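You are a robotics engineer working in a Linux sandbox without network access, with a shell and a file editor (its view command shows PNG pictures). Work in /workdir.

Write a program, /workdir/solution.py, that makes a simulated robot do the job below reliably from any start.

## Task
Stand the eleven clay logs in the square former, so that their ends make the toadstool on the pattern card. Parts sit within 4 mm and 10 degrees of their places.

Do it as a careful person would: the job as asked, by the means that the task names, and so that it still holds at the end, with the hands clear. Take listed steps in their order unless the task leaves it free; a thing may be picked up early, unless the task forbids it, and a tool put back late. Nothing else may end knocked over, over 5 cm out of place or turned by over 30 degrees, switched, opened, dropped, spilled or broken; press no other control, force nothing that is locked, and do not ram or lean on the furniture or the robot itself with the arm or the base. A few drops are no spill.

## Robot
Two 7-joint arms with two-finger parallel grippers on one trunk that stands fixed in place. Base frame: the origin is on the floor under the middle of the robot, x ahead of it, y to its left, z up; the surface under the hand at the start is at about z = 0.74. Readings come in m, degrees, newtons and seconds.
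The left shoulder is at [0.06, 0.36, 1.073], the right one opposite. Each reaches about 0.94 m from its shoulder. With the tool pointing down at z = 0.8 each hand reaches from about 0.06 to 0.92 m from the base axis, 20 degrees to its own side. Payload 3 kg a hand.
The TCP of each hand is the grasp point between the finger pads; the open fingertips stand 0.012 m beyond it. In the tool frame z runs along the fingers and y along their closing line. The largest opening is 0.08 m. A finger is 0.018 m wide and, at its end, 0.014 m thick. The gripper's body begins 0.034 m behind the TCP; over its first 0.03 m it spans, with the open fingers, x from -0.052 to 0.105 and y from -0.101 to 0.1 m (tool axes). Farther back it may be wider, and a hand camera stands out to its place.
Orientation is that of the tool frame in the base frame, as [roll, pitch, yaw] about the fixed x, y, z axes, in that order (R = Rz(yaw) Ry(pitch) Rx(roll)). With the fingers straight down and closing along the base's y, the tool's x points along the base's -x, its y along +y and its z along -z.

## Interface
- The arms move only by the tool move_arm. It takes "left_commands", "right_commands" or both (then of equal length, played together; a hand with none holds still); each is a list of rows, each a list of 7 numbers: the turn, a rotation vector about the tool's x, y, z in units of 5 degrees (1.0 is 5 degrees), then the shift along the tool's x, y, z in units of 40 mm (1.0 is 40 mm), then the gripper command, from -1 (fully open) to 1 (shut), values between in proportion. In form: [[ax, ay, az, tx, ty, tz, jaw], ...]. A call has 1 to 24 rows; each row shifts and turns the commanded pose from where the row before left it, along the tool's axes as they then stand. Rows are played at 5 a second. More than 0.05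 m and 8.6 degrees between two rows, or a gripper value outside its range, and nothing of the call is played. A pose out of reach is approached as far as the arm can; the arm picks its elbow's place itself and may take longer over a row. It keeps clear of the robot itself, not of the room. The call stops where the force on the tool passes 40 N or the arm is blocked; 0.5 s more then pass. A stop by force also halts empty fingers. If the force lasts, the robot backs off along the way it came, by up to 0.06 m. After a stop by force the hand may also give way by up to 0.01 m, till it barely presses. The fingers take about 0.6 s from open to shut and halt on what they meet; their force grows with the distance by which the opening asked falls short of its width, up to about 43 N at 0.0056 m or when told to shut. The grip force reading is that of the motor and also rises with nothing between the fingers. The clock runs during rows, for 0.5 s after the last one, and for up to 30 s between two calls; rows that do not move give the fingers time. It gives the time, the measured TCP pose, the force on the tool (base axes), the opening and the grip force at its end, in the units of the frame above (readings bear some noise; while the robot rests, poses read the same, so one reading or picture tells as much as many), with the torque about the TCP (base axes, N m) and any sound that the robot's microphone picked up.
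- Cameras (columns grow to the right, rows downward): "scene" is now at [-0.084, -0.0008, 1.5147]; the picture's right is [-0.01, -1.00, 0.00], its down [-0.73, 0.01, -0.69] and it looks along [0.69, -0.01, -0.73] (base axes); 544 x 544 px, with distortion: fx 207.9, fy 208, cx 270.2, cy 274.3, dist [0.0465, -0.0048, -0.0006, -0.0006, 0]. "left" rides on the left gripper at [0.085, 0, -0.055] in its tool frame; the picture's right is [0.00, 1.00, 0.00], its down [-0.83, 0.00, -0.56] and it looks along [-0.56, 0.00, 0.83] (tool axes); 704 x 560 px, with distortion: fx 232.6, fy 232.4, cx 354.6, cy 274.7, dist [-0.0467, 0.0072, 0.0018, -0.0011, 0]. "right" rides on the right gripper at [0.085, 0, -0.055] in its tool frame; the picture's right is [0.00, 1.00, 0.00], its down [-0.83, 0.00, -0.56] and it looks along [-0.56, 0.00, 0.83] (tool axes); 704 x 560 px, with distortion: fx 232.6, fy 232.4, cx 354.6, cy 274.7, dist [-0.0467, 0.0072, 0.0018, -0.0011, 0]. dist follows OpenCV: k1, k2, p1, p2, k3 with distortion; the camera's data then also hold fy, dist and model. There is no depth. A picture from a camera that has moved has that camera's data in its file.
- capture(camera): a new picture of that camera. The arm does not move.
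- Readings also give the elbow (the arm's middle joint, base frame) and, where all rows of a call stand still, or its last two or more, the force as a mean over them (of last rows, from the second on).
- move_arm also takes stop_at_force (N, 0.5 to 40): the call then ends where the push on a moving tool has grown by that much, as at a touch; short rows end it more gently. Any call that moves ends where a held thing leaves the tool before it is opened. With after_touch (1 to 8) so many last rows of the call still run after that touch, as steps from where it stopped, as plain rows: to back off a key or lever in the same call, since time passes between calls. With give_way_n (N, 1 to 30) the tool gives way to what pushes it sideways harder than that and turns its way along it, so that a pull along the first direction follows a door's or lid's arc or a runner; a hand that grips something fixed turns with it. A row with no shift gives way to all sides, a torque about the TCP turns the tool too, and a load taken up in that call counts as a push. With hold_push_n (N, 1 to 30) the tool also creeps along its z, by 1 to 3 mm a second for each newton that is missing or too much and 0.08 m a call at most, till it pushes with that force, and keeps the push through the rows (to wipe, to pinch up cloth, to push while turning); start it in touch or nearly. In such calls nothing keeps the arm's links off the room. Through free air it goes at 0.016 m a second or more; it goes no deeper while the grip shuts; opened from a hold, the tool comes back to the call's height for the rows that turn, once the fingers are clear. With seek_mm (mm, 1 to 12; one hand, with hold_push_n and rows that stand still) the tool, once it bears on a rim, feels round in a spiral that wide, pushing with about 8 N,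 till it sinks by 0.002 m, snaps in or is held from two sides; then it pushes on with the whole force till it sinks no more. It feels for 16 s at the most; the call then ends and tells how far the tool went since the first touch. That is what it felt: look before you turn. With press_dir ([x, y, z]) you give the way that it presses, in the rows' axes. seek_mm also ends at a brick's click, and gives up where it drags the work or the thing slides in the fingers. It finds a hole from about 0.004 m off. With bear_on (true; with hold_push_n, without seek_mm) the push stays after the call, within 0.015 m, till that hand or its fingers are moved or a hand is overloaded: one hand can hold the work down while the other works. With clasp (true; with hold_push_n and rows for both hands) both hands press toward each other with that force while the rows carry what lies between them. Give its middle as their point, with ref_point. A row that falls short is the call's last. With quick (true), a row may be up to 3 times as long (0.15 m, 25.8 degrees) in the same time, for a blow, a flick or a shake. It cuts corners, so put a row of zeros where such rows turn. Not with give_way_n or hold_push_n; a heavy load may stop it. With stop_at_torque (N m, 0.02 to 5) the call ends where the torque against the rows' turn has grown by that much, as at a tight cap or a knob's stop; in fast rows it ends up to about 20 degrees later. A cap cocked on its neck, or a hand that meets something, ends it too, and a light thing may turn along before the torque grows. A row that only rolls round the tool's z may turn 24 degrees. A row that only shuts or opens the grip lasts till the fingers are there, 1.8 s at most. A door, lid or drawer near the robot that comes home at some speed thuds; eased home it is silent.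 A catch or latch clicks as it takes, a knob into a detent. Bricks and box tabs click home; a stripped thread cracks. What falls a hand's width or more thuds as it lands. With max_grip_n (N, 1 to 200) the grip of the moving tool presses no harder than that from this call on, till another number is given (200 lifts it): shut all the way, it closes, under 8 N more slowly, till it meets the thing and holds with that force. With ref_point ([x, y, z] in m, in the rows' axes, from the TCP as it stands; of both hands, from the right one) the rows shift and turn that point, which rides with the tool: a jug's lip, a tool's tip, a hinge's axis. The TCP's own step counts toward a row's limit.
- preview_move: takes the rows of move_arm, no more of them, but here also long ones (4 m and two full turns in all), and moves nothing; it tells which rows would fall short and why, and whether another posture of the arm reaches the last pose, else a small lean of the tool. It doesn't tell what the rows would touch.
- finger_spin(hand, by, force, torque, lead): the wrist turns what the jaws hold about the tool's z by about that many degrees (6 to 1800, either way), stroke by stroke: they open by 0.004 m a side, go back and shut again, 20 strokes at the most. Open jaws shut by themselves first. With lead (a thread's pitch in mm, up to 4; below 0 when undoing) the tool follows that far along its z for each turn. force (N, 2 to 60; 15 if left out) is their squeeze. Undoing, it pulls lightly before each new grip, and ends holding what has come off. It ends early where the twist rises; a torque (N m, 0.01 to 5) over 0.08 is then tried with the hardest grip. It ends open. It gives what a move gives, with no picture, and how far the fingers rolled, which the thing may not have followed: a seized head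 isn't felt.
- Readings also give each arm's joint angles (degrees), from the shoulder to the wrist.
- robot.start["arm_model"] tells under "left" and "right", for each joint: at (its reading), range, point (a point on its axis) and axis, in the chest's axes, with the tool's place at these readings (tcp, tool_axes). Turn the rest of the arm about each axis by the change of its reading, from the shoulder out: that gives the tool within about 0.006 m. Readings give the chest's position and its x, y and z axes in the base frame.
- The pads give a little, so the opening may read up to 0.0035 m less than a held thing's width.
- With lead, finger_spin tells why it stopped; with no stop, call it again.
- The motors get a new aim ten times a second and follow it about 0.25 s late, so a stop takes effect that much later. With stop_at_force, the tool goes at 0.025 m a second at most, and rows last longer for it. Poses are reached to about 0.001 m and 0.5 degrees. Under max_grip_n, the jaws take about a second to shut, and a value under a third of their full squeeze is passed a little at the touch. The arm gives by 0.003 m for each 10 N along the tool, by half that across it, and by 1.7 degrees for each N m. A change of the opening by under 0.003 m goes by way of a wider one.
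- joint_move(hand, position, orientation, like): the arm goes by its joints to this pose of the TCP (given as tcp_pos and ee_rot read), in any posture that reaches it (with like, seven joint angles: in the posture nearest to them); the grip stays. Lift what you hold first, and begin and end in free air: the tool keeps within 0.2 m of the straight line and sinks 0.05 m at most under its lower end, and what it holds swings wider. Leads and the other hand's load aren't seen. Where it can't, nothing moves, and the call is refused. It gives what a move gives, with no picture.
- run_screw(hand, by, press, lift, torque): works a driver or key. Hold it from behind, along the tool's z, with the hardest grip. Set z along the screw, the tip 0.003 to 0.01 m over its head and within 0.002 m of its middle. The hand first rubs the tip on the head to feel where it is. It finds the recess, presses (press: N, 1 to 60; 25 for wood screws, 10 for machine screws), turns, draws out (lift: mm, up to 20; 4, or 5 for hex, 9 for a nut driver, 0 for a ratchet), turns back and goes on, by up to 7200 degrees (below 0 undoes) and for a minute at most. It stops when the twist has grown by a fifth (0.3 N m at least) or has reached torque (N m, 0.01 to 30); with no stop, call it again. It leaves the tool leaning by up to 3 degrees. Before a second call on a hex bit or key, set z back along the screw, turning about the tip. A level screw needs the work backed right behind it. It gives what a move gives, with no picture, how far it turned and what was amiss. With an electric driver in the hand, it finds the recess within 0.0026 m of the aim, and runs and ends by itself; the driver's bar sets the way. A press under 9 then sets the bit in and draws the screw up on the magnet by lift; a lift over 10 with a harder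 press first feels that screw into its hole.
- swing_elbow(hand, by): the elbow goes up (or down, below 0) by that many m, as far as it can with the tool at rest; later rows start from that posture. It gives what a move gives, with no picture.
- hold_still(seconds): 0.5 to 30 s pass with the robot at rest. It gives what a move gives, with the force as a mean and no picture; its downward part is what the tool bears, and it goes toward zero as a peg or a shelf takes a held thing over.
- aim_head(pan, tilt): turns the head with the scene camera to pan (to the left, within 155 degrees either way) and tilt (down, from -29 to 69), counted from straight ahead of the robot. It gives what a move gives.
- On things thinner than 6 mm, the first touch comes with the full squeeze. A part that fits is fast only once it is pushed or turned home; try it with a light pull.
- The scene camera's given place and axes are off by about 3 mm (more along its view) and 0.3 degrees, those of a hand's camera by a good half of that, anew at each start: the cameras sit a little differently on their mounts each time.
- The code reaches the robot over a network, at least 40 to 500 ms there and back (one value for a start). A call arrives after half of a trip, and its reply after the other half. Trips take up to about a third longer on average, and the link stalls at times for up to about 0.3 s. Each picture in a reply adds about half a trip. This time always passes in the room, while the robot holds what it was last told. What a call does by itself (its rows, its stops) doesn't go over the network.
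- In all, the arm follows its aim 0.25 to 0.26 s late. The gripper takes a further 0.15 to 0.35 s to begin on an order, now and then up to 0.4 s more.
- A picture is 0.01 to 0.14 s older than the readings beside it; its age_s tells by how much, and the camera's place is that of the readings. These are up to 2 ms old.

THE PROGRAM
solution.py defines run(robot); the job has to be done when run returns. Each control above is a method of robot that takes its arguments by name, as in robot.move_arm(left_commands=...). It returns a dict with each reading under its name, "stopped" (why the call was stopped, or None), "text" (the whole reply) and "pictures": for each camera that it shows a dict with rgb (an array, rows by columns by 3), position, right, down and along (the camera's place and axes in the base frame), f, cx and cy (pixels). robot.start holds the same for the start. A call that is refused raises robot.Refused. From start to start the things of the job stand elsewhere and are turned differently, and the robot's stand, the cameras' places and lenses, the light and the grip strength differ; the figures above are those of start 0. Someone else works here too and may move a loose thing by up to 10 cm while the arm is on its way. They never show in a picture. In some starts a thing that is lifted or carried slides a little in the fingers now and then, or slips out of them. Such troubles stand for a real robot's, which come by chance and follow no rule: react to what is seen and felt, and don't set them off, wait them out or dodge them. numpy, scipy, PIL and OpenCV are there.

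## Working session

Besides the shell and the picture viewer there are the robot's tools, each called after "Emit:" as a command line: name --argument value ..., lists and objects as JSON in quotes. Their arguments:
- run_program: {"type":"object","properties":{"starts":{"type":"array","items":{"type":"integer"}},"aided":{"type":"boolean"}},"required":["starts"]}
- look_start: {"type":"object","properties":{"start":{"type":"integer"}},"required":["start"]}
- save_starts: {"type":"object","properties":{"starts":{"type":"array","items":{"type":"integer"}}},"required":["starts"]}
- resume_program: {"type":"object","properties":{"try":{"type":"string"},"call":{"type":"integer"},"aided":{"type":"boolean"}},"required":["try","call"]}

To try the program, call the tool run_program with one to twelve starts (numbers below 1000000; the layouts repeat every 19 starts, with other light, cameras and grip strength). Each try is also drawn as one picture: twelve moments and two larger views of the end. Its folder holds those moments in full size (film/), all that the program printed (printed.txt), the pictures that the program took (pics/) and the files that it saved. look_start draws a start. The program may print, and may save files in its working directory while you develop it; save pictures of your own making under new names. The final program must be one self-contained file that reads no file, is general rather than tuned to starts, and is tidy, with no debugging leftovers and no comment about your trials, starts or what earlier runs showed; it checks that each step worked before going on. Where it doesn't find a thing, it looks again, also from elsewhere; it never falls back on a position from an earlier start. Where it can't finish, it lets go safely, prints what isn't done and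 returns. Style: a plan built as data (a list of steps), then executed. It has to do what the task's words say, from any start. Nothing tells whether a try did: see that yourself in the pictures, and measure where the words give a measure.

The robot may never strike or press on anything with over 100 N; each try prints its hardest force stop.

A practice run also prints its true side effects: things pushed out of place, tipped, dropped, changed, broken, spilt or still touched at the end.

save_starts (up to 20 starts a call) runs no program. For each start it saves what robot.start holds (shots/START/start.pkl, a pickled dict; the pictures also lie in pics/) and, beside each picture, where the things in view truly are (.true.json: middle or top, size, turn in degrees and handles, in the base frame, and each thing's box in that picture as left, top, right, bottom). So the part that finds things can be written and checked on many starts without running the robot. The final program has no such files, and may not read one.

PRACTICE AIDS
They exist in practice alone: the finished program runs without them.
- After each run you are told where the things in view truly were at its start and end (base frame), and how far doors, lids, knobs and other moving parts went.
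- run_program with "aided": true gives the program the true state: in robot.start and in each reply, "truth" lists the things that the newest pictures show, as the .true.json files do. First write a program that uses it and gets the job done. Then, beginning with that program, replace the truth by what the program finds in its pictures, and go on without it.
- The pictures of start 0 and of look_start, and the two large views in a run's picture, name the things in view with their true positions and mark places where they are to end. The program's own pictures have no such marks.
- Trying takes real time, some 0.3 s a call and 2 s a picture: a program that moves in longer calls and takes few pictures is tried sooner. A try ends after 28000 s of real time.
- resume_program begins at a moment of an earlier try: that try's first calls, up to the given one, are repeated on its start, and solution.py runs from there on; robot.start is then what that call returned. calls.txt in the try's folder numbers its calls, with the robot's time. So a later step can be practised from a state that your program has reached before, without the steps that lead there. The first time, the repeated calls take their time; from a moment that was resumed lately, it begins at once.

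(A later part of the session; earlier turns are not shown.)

View /workdir/v/a.png

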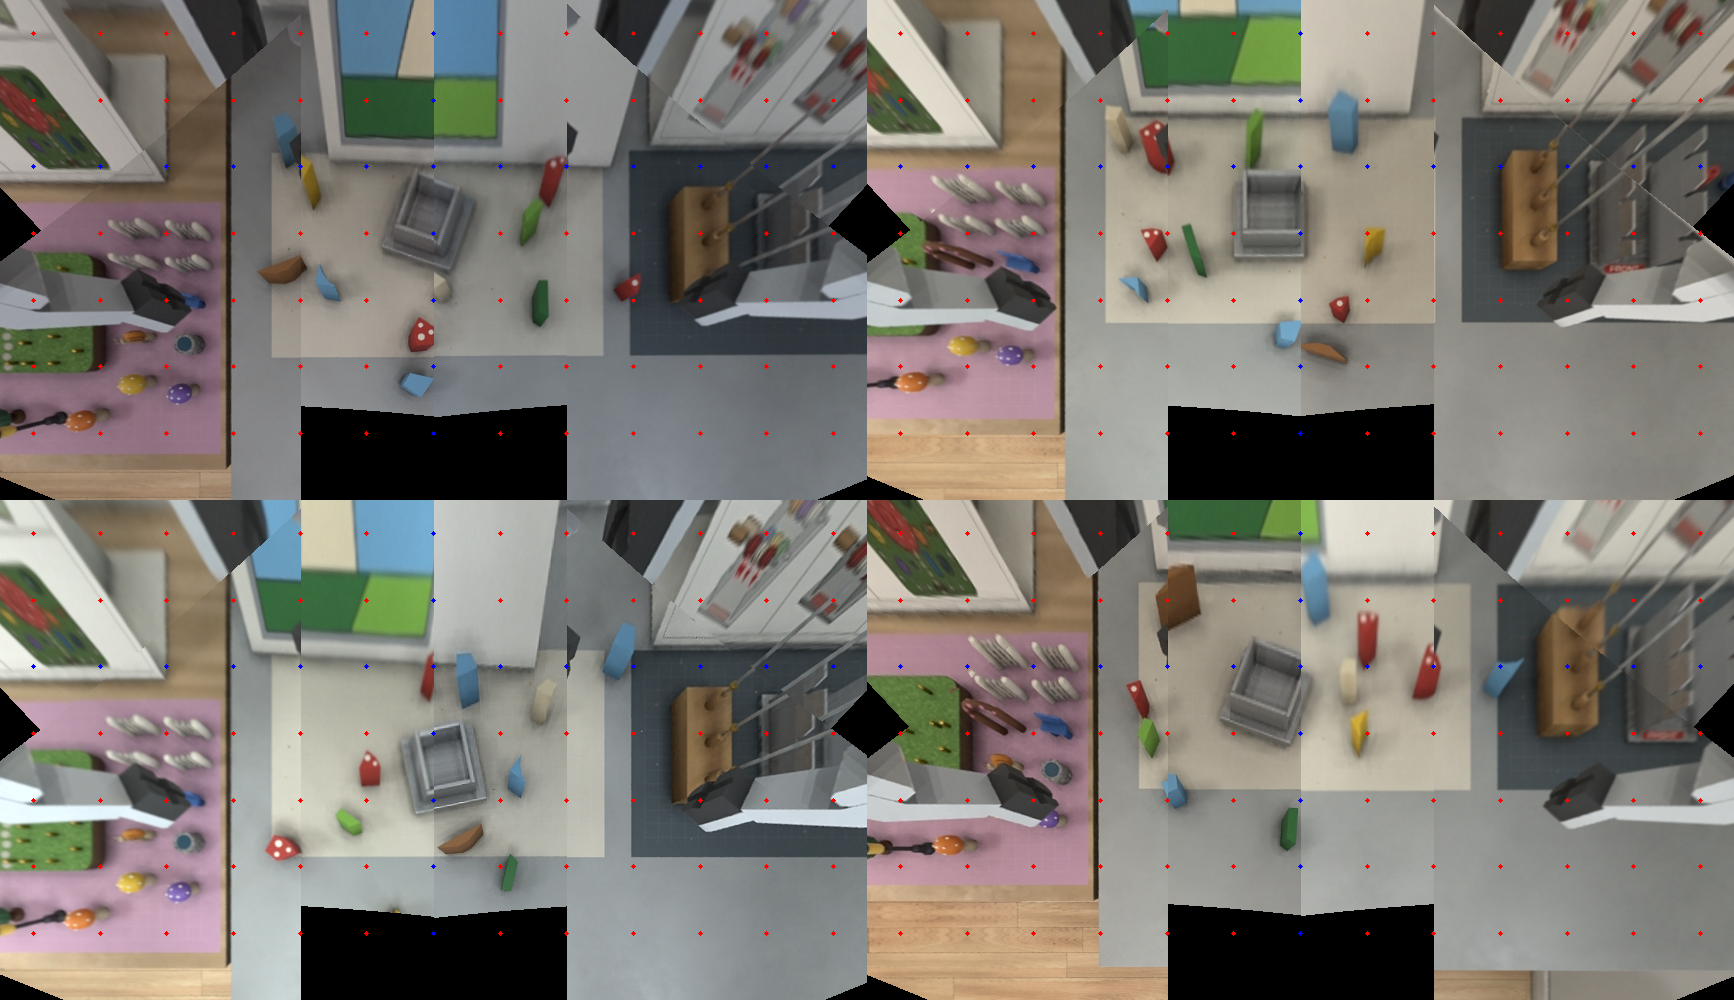

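```bash
cd /workdir; ls; ls src dev runs; wc -l src/*.py dev/*.py; cat src/10_head.py src/20_geom.py
```

```text
dev
pics
runs
shots
solution.py
src
start0
v
dev:
base.py
build.sh
c2.pkl
c3.pkl
calib2.py
calib3.py
calib4.py
calib_shapes.py
cam.py
card.py
data.py
grips.py
lib.py
mont.py
ov.py
t_calib.py
t_grip.py
t_survey.py

runs:
002_start0
003_start3
004_start0
005_start0
006_start3
007_start0
007_start20
007_start21
007_start22
007_start23
007_start24
007_start25
007_start26
007_start27
007_start28
008_start29
008_start30
008_start31
008_start32
008_start33
008_start34
008_start35
008_start36
008_start37

src:
10_head.py
20_geom.py
30_view.py
35_fit.py
50_arm.py
   40 src/10_head.py
  167 src/20_geom.py
  133 src/30_view.py
   57 src/35_fit.py
   57 src/50_arm.py
   30 dev/base.py
   53 dev/calib2.py
   36 dev/calib3.py
   21 dev/calib4.py
   34 dev/calib_shapes.py
   29 dev/cam.py
   16 dev/card.py
   14 dev/data.py
   14 dev/grips.py
  454 dev/lib.py
   15 dev/mont.py
   16 dev/ov.py
   29 dev/t_calib.py
   42 dev/t_grip.py
   22 dev/t_survey.py
 1279 total
"""Stand eleven clay logs in the square former so that their ends show the toadstool.

Lengths are in metres and angles in radians unless a name says otherwise. A pose is a 4 x 4 matrix.
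"""
import itertools
import math
from dataclasses import dataclass, field

import cv2
import numpy as np
from scipy import ndimage
from scipy.spatial import ConvexHull
from scipy.spatial.transform import Rotation

MM = 0.001
DEG = math.pi / 180
HANDS = ("left", "right")
UP = np.array([0.0, 0.0, 1.0])
TABLE = 0.74

LOG_HEIGHT = 40 * MM
LOG_INSET = 0.5 * MM
LOG_TIP = 0.6 * MM
INNER, OUTER, FLANGE = 36 * MM, 42 * MM, 55 * MM
FLOOR, RIM, BEVEL = 8 * MM, 32 * MM, 1.5 * MM

# The cells of the card: colour, and corners in mm (anticlockwise, the cap towards +y).
CELLS = {
    "yellow": ("yellow", [(-36, 36), (-36, 7), (-30, 20), (-19, 31), (-7, 36)]),
    "curved blue": ("blue", [(36, 36), (7, 36), (19, 31), (30, 20), (36, 7)]),
    "large red": ("red", [(-15, 7), (6, 7), (19, 31), (7, 36), (-7, 36), (-19, 31)]),
    "small red": ("red", [(-36, 7), (-15, 7), (-19, 31), (-30, 20)]),
    "medium red": ("red", [(6, 7), (36, 7), (30, 20), (19, 31)]),
    "brown": ("brown", [(-36, 7), (-9, -5), (6, -5), (36, 7)]),
    "small blue": ("blue", [(-36, -23), (-15, -23), (-9, -5), (-36, 7)]),
    "cream": ("cream", [(-15, -23), (7, -23), (6, -5), (-9, -5)]),
    "large blue": ("blue", [(7, -23), (36, -23), (36, 7), (6, -5)]),
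    "dark green": ("dark green", [(-36, -36), (3, -36), (12, -23), (-36, -23)]),
    "light green": ("light green", [(3, -36), (36, -36), (36, -23), (12, -23)]),
}


# ---------------------------------------------------------------- geometry

def pose_of(rotation=np.eye(3), position=(0, 0, 0)):
    pose = np.eye(4)
    pose[:3, :3], pose[:3, 3] = rotation, position
    return pose


def turn(vector):
    return Rotation.from_rotvec(vector).as_matrix()


def flat_pose(x, y, z, yaw):
    return pose_of(turn(UP * yaw), (x, y, z))


def shifted(pose, step):
    return pose_of(pose[:3, :3], pose[:3, 3] + step)


def inverse(pose):
    return pose_of(pose[:3, :3].T, -pose[:3, :3].T @ pose[:3, 3])


def apply(pose, points):
    return points @ pose[:3, :3].T + pose[:3, 3]


def yaw_of(pose):
    return math.atan2(pose[1, 0], pose[0, 0])


def lean_of(pose):
    return math.acos(np.clip(pose[2, 2], -1, 1))


def wrap(angle, period=2 * math.pi):
    return (angle + period / 2) % period - period / 2


def unit(vectors):
    return vectors / np.maximum(np.linalg.norm(vectors, axis=-1, keepdims=True), 1e-12)


def difference(a, b):
    """The shift and the rotation vector that take pose a to pose b, in the outer axes."""
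    return b[:3, 3] - a[:3, 3], Rotation.from_matrix(b[:3, :3] @ a[:3, :3].T).as_rotvec()


def outward_normals(polygon):
    sides = unit(np.roll(polygon, -1, 0) - polygon)
    return np.c_[sides[:, 1], -sides[:, 0]]


def log_outline(cell):
    """A log is a little smaller than its cell, and its sharpest corners are blunt."""
    after = outward_normals(cell)
    before = np.roll(after, 1, 0)
    corners = cell - LOG_INSET * (after + before) / (1 + (after * before).sum(1))[:, None]
    outline = []
    for i, corner in enumerate(corners):
        back, on = unit(corners[i - 1] - corner), unit(corners[(i + 1) % len(corners)] - corner)
        gape = np.linalg.norm(back - on)
        outline += [corner + back * LOG_TIP / gape, corner + on * LOG_TIP / gape] if gape < 0.5 else [corner]
    return np.array(outline)


def convex_pieces(polygon):
    if cv2.isContourConvex(np.float32(polygon / MM)):
        return [polygon]
    return [polygon[[0, i, i + 1]] for i in range(1, len(polygon) - 1)]


def prism(polygon, low, high):
    return np.array([(x, y, z) for z in (low, high) for x, y in polygon])


def box(xs, ys, zs):
    return np.array(list(itertools.product(xs, ys, zs)), float)


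def square(half):
    return half * np.array([(-1, -1), (1, -1), (1, 1), (-1, 1)], float)


class Solid:
    """Convex pieces, with points along the edges that a camera can make out."""

    def __init__(self, pieces, edges=(), spacing=1.2 * MM, crease_weight=0.2):
        self.pieces, self.crease_weight = pieces, crease_weight
        self.corners = np.vstack(pieces)
        self.planes = [np.unique(ConvexHull(piece).equations.round(7), axis=0) for piece in pieces]
        rows = [np.r_[a + (b - a) * share, unit(b - a), one, other, label]
                for label, (a, b, one, other) in enumerate(edges)
                for count in [int(np.linalg.norm(b - a) / spacing)]
                for share in (np.arange(1, count) / max(count, 1))]
        rows = np.array(rows).reshape(-1, 13)
        self.points, self.tangents, self.face, self.other_face = (rows[:, i:i + 3] for i in (0, 3, 6, 9))
        self.labels = rows[:, 12].astype(int)

    def hides(self, pose, eye, points, margin):
        """Which of the points lie behind this solid, grown by the margin, as seen from the eye."""
        back = inverse(pose)
        eye, points = apply(back, eye), apply(back, points)
        hidden = np.zeros(len(points), bool)
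        for planes in self.planes:
            start = planes[:, :3] @ eye + planes[:, 3] - margin
            rate = (points - eye) @ planes[:, :3].T
            share = -start / np.where(np.abs(rate) < 1e-12, 1e-12, rate)
            enters = np.where(rate <= -1e-12, share, 0).max(1)
            hidden |= enters < np.where(rate > -1e-12, share, 1).min(1).clip(max=1)
        return hidden


def ring_edges(polygon, z, cap, sides=None):
    normals = np.c_[outward_normals(polygon), np.zeros(len(polygon))] if sides is None else sides
    ring = prism(polygon, z, z)[:len(polygon)]
    return [(ring[i], ring[(i + 1) % len(ring)], cap, normals[i]) for i in range(len(ring))]


def prism_edges(polygon, low, high):
    normals = np.c_[outward_normals(polygon), np.zeros(len(polygon))]
    upright = [(np.r_[corner, low], np.r_[corner, high], normals[i - 1], normals[i]) for i, corner in enumerate(polygon)]
    return ring_edges(polygon, high, UP) + ring_edges(polygon, low, -UP) + upright


class LogShape(Solid):
    """A log's frame has the axes of the card, and its origin at the centre of the foot."""

    def __init__(self, name):
        self.name, self.colour = name, CELLS[name][0]
        outline = log_outline(np.array(CELLS[name][1]) * MM)
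        moments = cv2.moments(np.float32(outline / MM))
        self.home = np.array([moments["m10"], moments["m01"]]) / moments["m00"] * MM
        self.outline = outline - self.home
        self.flat_pieces = convex_pieces(self.outline)
        super().__init__([prism(piece, 0, LOG_HEIGHT) for piece in self.flat_pieces],
                         prism_edges(self.outline, 0, LOG_HEIGHT))


def former_shape():
    """The former's frame has its origin under its middle."""
    wall = box((-OUTER, OUTER), (INNER, OUTER), (FLOOR, RIM - BEVEL))
    wall = np.vstack([wall, box((-OUTER, OUTER), (INNER + BEVEL, OUTER), (RIM,))])
    walls = [wall @ turn(UP * k * math.pi / 2).T for k in range(4)]
    inward = -np.c_[outward_normals(square(1)), np.zeros(4)]
    edges = (prism_edges(square(FLANGE), 0, FLOOR)[:8] + ring_edges(square(OUTER), RIM, UP)
             + prism_edges(square(OUTER), FLOOR, RIM)[8:] + ring_edges(square(INNER + BEVEL), RIM, UP, inward))
    return Solid(walls + [prism(square(FLANGE), 0, FLOOR)], edges, 2 * MM, 1.0)


def hand_shape(opening):
    """The fingers and the palm in the tool frame, as far as the hand's own camera sees them."""
    pieces = [box((-30 * MM, 24 * MM), (-150 * MM, 150 * MM), (-90 * MM, -34 * MM))]
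    for side in (-1, 1):
        def across(*offsets):
            return [side * (opening / 2 + offset * MM) for offset in offsets]
        pieces.append(box((-8.7 * MM, 8.7 * MM), across(0, 14), (-6 * MM, 11.5 * MM)))
        pieces.append(np.vstack([box((-9 * MM, 9 * MM), across(9, 16), (-4 * MM,)),
                                 box((-11 * MM, 11 * MM), across(15, 30), (-24 * MM, -34 * MM))]))
    return Solid(pieces)


SHAPES = {name: LogShape(name) for name in CELLS}
FORMER = former_shape()
```

```bash
cd /workdir; cat src/30_view.py src/35_fit.py src/50_arm.py; cat dev/build.sh dev/data.py dev/t_survey.py
```

```text
# ---------------------------------------------------------------- pictures and model fitting

OPPONENT = np.float32([[0.33, 0.33, 0.33], [0.8, -0.8, 0.0], [0.4, 0.4, -0.8]])


def camera_pose(picture):
    left, _, right = np.linalg.svd(np.array([picture["right"], picture["down"], picture["along"]], float).T)
    return pose_of(left @ right, picture["position"])


class Mount:
    """Where a hand's camera is said to sit on the tool, and where it is found to sit."""

    def __init__(self, stated):
        self.stated, self.pose = stated, stated.copy()


class View:
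    def __init__(self, picture, tool, mount, opening):
        self.tool, self.mount = tool, mount
        self.fingers = hand_shape(opening)
        self.rgb = np.asarray(picture["rgb"], np.uint8)
        self.focal = np.array([picture["f"], picture.get("fy", picture["f"])])
        self.centre = np.array([picture["cx"], picture["cy"]])
        self.dist = np.array(picture.get("dist", np.zeros(5)), float)
        self.size = np.array(self.rgb.shape[1::-1])

    @property
    def camera(self):
        return self.tool @ self.mount.pose

    @property
    def eye(self):
        return self.camera[:3, 3]

    def project(self, points):
        """Pixels of points; those behind or far beside the camera land far outside the picture."""
        local = apply(inverse(self.camera), points)
        depth = np.maximum(local[..., 2], 1e-4)
        x, y = local[..., 0] / depth, local[..., 1] / depth
        k1, k2, p1, p2, k3 = self.dist
        r2 = np.minimum(x * x + y * y, 5.0)
        radial = 1 + r2 * (k1 + r2 * (k2 + r2 * k3))
        cx, cy = x.clip(-2.3, 2.3), y.clip(-2.3, 2.3)
        bent = np.stack([x * radial + 2 * p1 * cx * cy + p2 * (r2 + 2 * cx * cx),
                         y * radial + 2 * p2 * cx * cy + p1 * (r2 + 2 * cy * cy)], -1)
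        return (bent * self.focal + self.centre).clip(-5000, 5000)

    def rays(self, pixels):
        matrix = np.array([[self.focal[0], 0, self.centre[0]], [0, self.focal[1], self.centre[1]], [0, 0, 1]])
        flat = cv2.undistortPointsIter(np.float64(pixels).reshape(-1, 1, 2), matrix, self.dist, None, None, (1, 20, 0))
        return np.c_[flat[:, 0], np.ones(len(flat))] @ self.camera[:3, :3].T

    def on_level(self, pixels, z):
        rays = self.rays(pixels)
        return self.eye + rays * ((z - self.eye[2]) / np.minimum(rays[:, 2], -1e-3))[:, None]

    def inside(self, pixels, border=4):
        return ((pixels > border) & (pixels < self.size - 1 - border)).all(-1)

    def sample(self, pixels, image=None):
        """Colours at a two-dimensional array of pixels."""
        pixels = np.float32(pixels)
        image = np.float32(self.rgb) if image is None else image
        return cv2.remap(image, pixels[..., 0], pixels[..., 1], cv2.INTER_LINEAR, borderMode=cv2.BORDER_REPLICATE)


@dataclass(eq=False)
class Thing:
    """A solid at a pose: in the base frame, or in the tool frame of the hand that holds it."""
    shape: Solid
    pose: np.ndarray
    held: bool = False
    score: float = 0.0

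    def seen_from(self, view):
        return view.tool @ self.pose if self.held else self.pose

    def moved(self, pose):
        return Thing(self.shape, pose, self.held)


@dataclass
class Marks:
    """Points on a thing's edges as one view should show them."""
    points: np.ndarray
    pixels: np.ndarray
    normals: np.ndarray
    rim: np.ndarray
    labels: np.ndarray

    def only(self, keep):
        return Marks(*(values[keep] for values in vars(self).values()))


def visible_marks(view, thing, others):
    shape, pose, eye = thing.shape, thing.seen_from(view), view.eye
    sight = unit(apply(inverse(pose), eye) - shape.points)
    one, other = (sight * shape.face).sum(1), (sight * shape.other_face).sum(1)
    points = apply(pose, shape.points)
    pixels = view.project(points)
    keep = np.flatnonzero((np.maximum(one, other) > 0.02) & view.inside(pixels))
    blockers = [(shape, pose, -0.15 * MM)] * (len(shape.pieces) > 1) + [(view.fingers, view.tool, 0.6 * MM)]
    blockers += [(item.shape, item.seen_from(view), 0.2 * MM) for item in others if item.shape is not shape]
    for solid, where, margin in blockers:
        if len(keep):
            keep = keep[~solid.hides(where, eye, points[keep], margin)]
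    points, pixels, one, other = points[keep], pixels[keep], one[keep], other[keep]
    along = view.project(points + shape.tangents[keep] @ pose[:3, :3].T * 0.1 * MM) - pixels
    normals = unit(along)[:, ::-1] * (1, -1)
    outward = view.project(points + (shape.face + shape.other_face)[keep] @ pose[:3, :3].T * 0.1 * MM) - pixels
    normals *= np.where((normals * outward).sum(1) < 0, -1, 1)[:, None]
    marks = Marks(shape.points[keep], pixels, normals, np.minimum(one, other) < 0.02, shape.labels[keep])
    return marks.only(np.linalg.norm(along, axis=1) > 0.02)


def measure_edges(view, marks, reach):
    """For each mark, the offset in pixels to the clearest edge across it, and that edge's contrast."""
    offsets = np.arange(-reach - 2, reach + 2.01, 0.5)
    lines = marks.pixels[:, None] + marks.normals[:, None] * offsets[None, :, None]
    along = (marks.normals[:, ::-1] * (1, -1))[:, None]
    image = np.float32(view.rgb)
    profile = sum(view.sample(lines + along * step, image) for step in (-1, 0, 1)) / 3
    slope = ndimage.gaussian_filter1d(profile @ OPPONENT.T, 1.0, axis=1, order=1) * 2
    contrast = np.linalg.norm(slope, axis=2)
    peaks = (contrast >= np.roll(contrast, 1, 1)) & (contrast >= np.roll(contrast, -1, 1)) & (np.abs(offsets) <= reach)
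    best = (contrast * peaks * np.exp(-0.5 * (offsets / reach) ** 2)).argmax(1).clip(1, len(offsets) - 2)
    rows = np.arange(len(best))
    low, top, high = (contrast[rows, best + k] for k in (-1, 0, 1))
    fine = (0.5 * (high - low) / np.maximum(2 * top - low - high, 1e-6)).clip(-0.5, 0.5)
    return offsets[best] + 0.5 * fine, top * peaks[rows, best]


STANDING = np.array([1.0, 1.0, 1e-6, 1e-6, 1e-6, 1.0])
MOUNT_DOUBT = np.array([2 * MM] * 3 + [0.2 * DEG] * 3)


def nudged(pose, step):
    return pose_of(turn(step[3:]) @ pose[:3, :3], pose[:3, 3] + step[:3])


def fit(things, views, others=(), reaches=(5, 3, 1.5), doubt=STANDING, calibrate=False, farthest=1.0):
    """Move the things till their edges lie on those in the pictures, and score each by how many do.

    doubt is how far each thing may be from its present pose: shifts, then turns, in its outer axes.
    With calibrate, the cameras' mounts are adjusted too.
    """
    mounts = list({id(view.mount): view.mount for view in views}.values()) if calibrate else []
    blocks = list(things) + mounts
    anchors = [thing.pose for thing in things] + [mount.stated for mount in mounts]
    doubts = np.concatenate([np.broadcast_to(doubt, (len(things), 6)).ravel()] + [MOUNT_DOUBT] * len(mounts))
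    blockers = list(things) + list(others)
    for reach in reaches:
        found = []
        for view, thing in itertools.product(views, things):
            if np.linalg.norm(view.eye - thing.seen_from(view)[:3, 3]) < farthest:
                marks = visible_marks(view, thing, blockers)
                if len(marks.points) > 3:
                    offsets, contrast = measure_edges(view, marks, reach)
                    weights = (contrast / 8).clip(0, 1) ** 2 * np.where(marks.rim, 1, thing.shape.crease_weight)
                    found.append((view, thing, marks, marks.pixels + marks.normals * offsets[:, None], weights))
        for scale in (0.5 * reach, 0.3 * reach, 0.25 * reach):
            normal = np.diag(doubts ** -2.0)
            pull = np.concatenate([np.concatenate(difference(block.pose, anchor))
                                   for block, anchor in zip(blocks, anchors)]) * doubts ** -2.0
            for view, thing, marks, targets, weights in found:
                points = apply(thing.seen_from(view), marks.points)
                pixels = view.project(points[:, None] + np.vstack([np.zeros(3), np.eye(3) * 1e-5]))
                misses = ((targets - pixels[:, 0]) * marks.normals).sum(1)
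                slopes = ((pixels[:, 1:] - pixels[:, :1]) * marks.normals[:, None]).sum(2) / 1e-5
                in_tool, slopes_in_tool = apply(inverse(view.tool), points), slopes @ view.tool[:3, :3]
                terms = [(thing, in_tool, slopes_in_tool) if thing.held else (thing, points, slopes)]
                terms += [(view.mount, in_tool, -slopes_in_tool)] * calibrate
                columns = np.concatenate([6 * blocks.index(block) + np.arange(6) for block, _, _ in terms])
                jacobian = np.hstack([np.c_[slope, np.cross(at - block.pose[:3, 3], slope)] for block, at, slope in terms])
                weighted = jacobian.T * weights / (1 + (misses / scale) ** 2) ** 2
                normal[np.ix_(columns, columns)] += weighted @ jacobian
                pull[columns] += weighted @ misses
            for block, step in zip(blocks, np.linalg.solve(normal, pull).reshape(-1, 6)):
                block.pose = nudged(block.pose, step)
    for thing in things:
        hits = total = 0.0
        for view, _, marks, targets, weights in (entry for entry in found if entry[1] is thing):
            misses = ((targets - view.project(apply(thing.seen_from(view), marks.points))) * marks.normals).sum(1)
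            worth = np.where(marks.rim, 1, thing.shape.crease_weight)
            hits += (np.exp(-0.5 * (misses / 0.6) ** 2) * (weights / worth * 8).clip(0, 1) * worth).sum()
            total += worth.sum()
        thing.score = hits / (total + 5)


# ---------------------------------------------------------------- the arms

MAX_OPENING = 80 * MM
FINGERTIP = 12 * MM
SHUT = -1.0


def tool_pose(position, heading=0.0, pitch=0.0):
    """Fingers down. At heading 0 the camera is on the robot's side and looks ahead; pitch swings the fingers ahead."""
    return pose_of(turn(UP * heading) @ np.diag([-1.0, 1.0, -1.0]) @ turn((0, -pitch, 0)), position)


class Arm:
    def __init__(self, robot, hand):
        self.robot, self.hand = robot, hand
        self.read(robot.start)
        self.aim, self.asked_opening = self.pose, MAX_OPENING
        self.mount = Mount(inverse(self.pose) @ camera_pose(robot.start["pictures"][hand]))

    def read(self, reply):
        def value(name):
            return reply[f"{self.hand}_{name}"]
        self.pose = pose_of(Rotation.from_euler("xyz", value("ee_rot"), degrees=True).as_matrix(), value("tcp_pos"))
        self.opening, self.force = value("grip_width"), np.array(value("wrist_force"))
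        self.joints = np.radians(value("joint angles"))
        self.stopped = reply["stopped"]

    def row(self, shift=np.zeros(3), rotation=np.zeros(3)):
        jaw = np.clip(1 - 2 * self.asked_opening / MAX_OPENING, -1, 1)
        return [float(value) for value in (*(rotation / (5 * DEG)), *(shift / (40 * MM)), jaw)]

    def rows(self, start, end, step=40 * MM, count=None):
        shift, rotation = difference(start, end)
        count = count or max(1, math.ceil(max(np.linalg.norm(shift) / step, np.linalg.norm(rotation) / (8 * DEG))))
        axes = [turn(rotation * i / count) @ start[:3, :3] for i in range(count)]
        return [self.row(now.T @ shift / count, now.T @ rotation / count) for now in axes]

    def play(self, rows, **options):
        for first in range(0, len(rows), 24):
            self.read(self.robot.move_arm(**{f"{self.hand}_commands": rows[first:first + 24]}, **options))
            if self.stopped:
                break

    def move(self, *poses, step=40 * MM, rest=0, **options):
        """Go through the poses along straight lines. Tells whether the last one was reached."""
        rows = [row for start, end in zip((self.aim,) + poses, poses) for row in self.rows(start, end, step)]
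        self.play(rows + [self.row()] * rest, **options)
        shift, rotation = difference(self.pose, poses[-1])
        reached = not self.stopped and np.linalg.norm(shift) < 6 * MM and np.linalg.norm(rotation) < 2.5 * DEG
        self.aim = poses[-1] if reached else self.pose
        return reached

    def look(self):
        picture = self.robot.capture(camera=self.hand)["pictures"][self.hand]
        return View(picture, self.pose, self.mount, self.opening)
#!/bin/bash
cd /workdir; cat src/*.py > dev/lib.py
if [ -n "$1" ]; then cat dev/lib.py $1 > solution.py; else cp dev/lib.py solution.py; fi
import sys,pickle,glob; sys.path.insert(0,'/workdir/dev')
from lib import *
np.set_printoptions(suppress=True,linewidth=200)
FILES=sorted(glob.glob('/workdir/runs/00[78]*/views.pkl'),key=lambda f:int(f.split('start')[1].split('/')[0]))
def true_thing(t):
    if 'former' in t['name']: return Thing(FORMER,flat_pose(*t['centre'][:2],TABLE,t['yaw']*DEG))
    s=SHAPES[t['name'][:-9]]; mid=(s.outline.max(0)+s.outline.min(0))/2
    return Thing(s,flat_pose(*t['centre'][:2],TABLE,t['yaw']*DEG)@flat_pose(-mid[0],-mid[1],0,0))
def survey(i):
    D=[d for d in pickle.load(open(FILES[i],'rb')) if d[0]=='survey']
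    M={d[1]:Mount(d[5]) for d in D}
    V=[View(d[2],d[4],M[d[1]],d[3]) for d in D]
    T={t['name']:t for d in D for t in d[6]}
    return V,T,{n.replace(' clay log',''):true_thing(t) for n,t in T.items() if 'log' in n or 'former' in n}

import pickle
def run(robot):
    A={h:Arm(robot,h) for h in HANDS}
    out=[]
    def shot(a,tag):
        r=robot.capture(camera=a.hand); out.append((tag,a.hand,r['pictures'][a.hand],a.opening,a.pose,a.mount.stated,r['truth']))
    A['left'].move(tool_pose([0.48,0.36,1.0]))
    for h,s in (('right',-1),('left',1)):
        a=A[h]
        for x,y,z,hd,p in [(0.58,0.19,0.94,40,-15),(0.56,0.08,0.96,-5,10),(0.64,0.10,0.93,-60,-20)]:
            ok=a.move(tool_pose([x,s*y,z],s*hd*DEG,p*DEG),rest=3); shot(a,'survey')
            if not ok: print('not reached',h,x,y)
        if h=='right': a.move(tool_pose([0.48,s*0.36,1.0]))
    if abs(robot.start['left_tcp_pos'][0]-0.5755)<1e-4:
        l,r=A['left'],A['right']
        l.move(tool_pose([0.5,0.2,1.0]))
        r.move(tool_pose([0.5,-0.08,1.0],0))
        l.move(tool_pose([0.5,0.08,0.97],-90*DEG,30*DEG),rest=3); shot(l,'hand'); out.append(('other',r.pose,r.opening))
        l.move(tool_pose([0.5,0.25,0.97],-90*DEG,50*DEG),rest=3); shot(l,'hand'); out.append(('other',r.pose,r.opening))
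        r.move(tool_pose([0.5,-0.08,1.0],90*DEG),rest=3);shot(l,'hand'); out.append(('other',r.pose,r.opening))
    pickle.dump(out,open('views.pkl','wb'))
```

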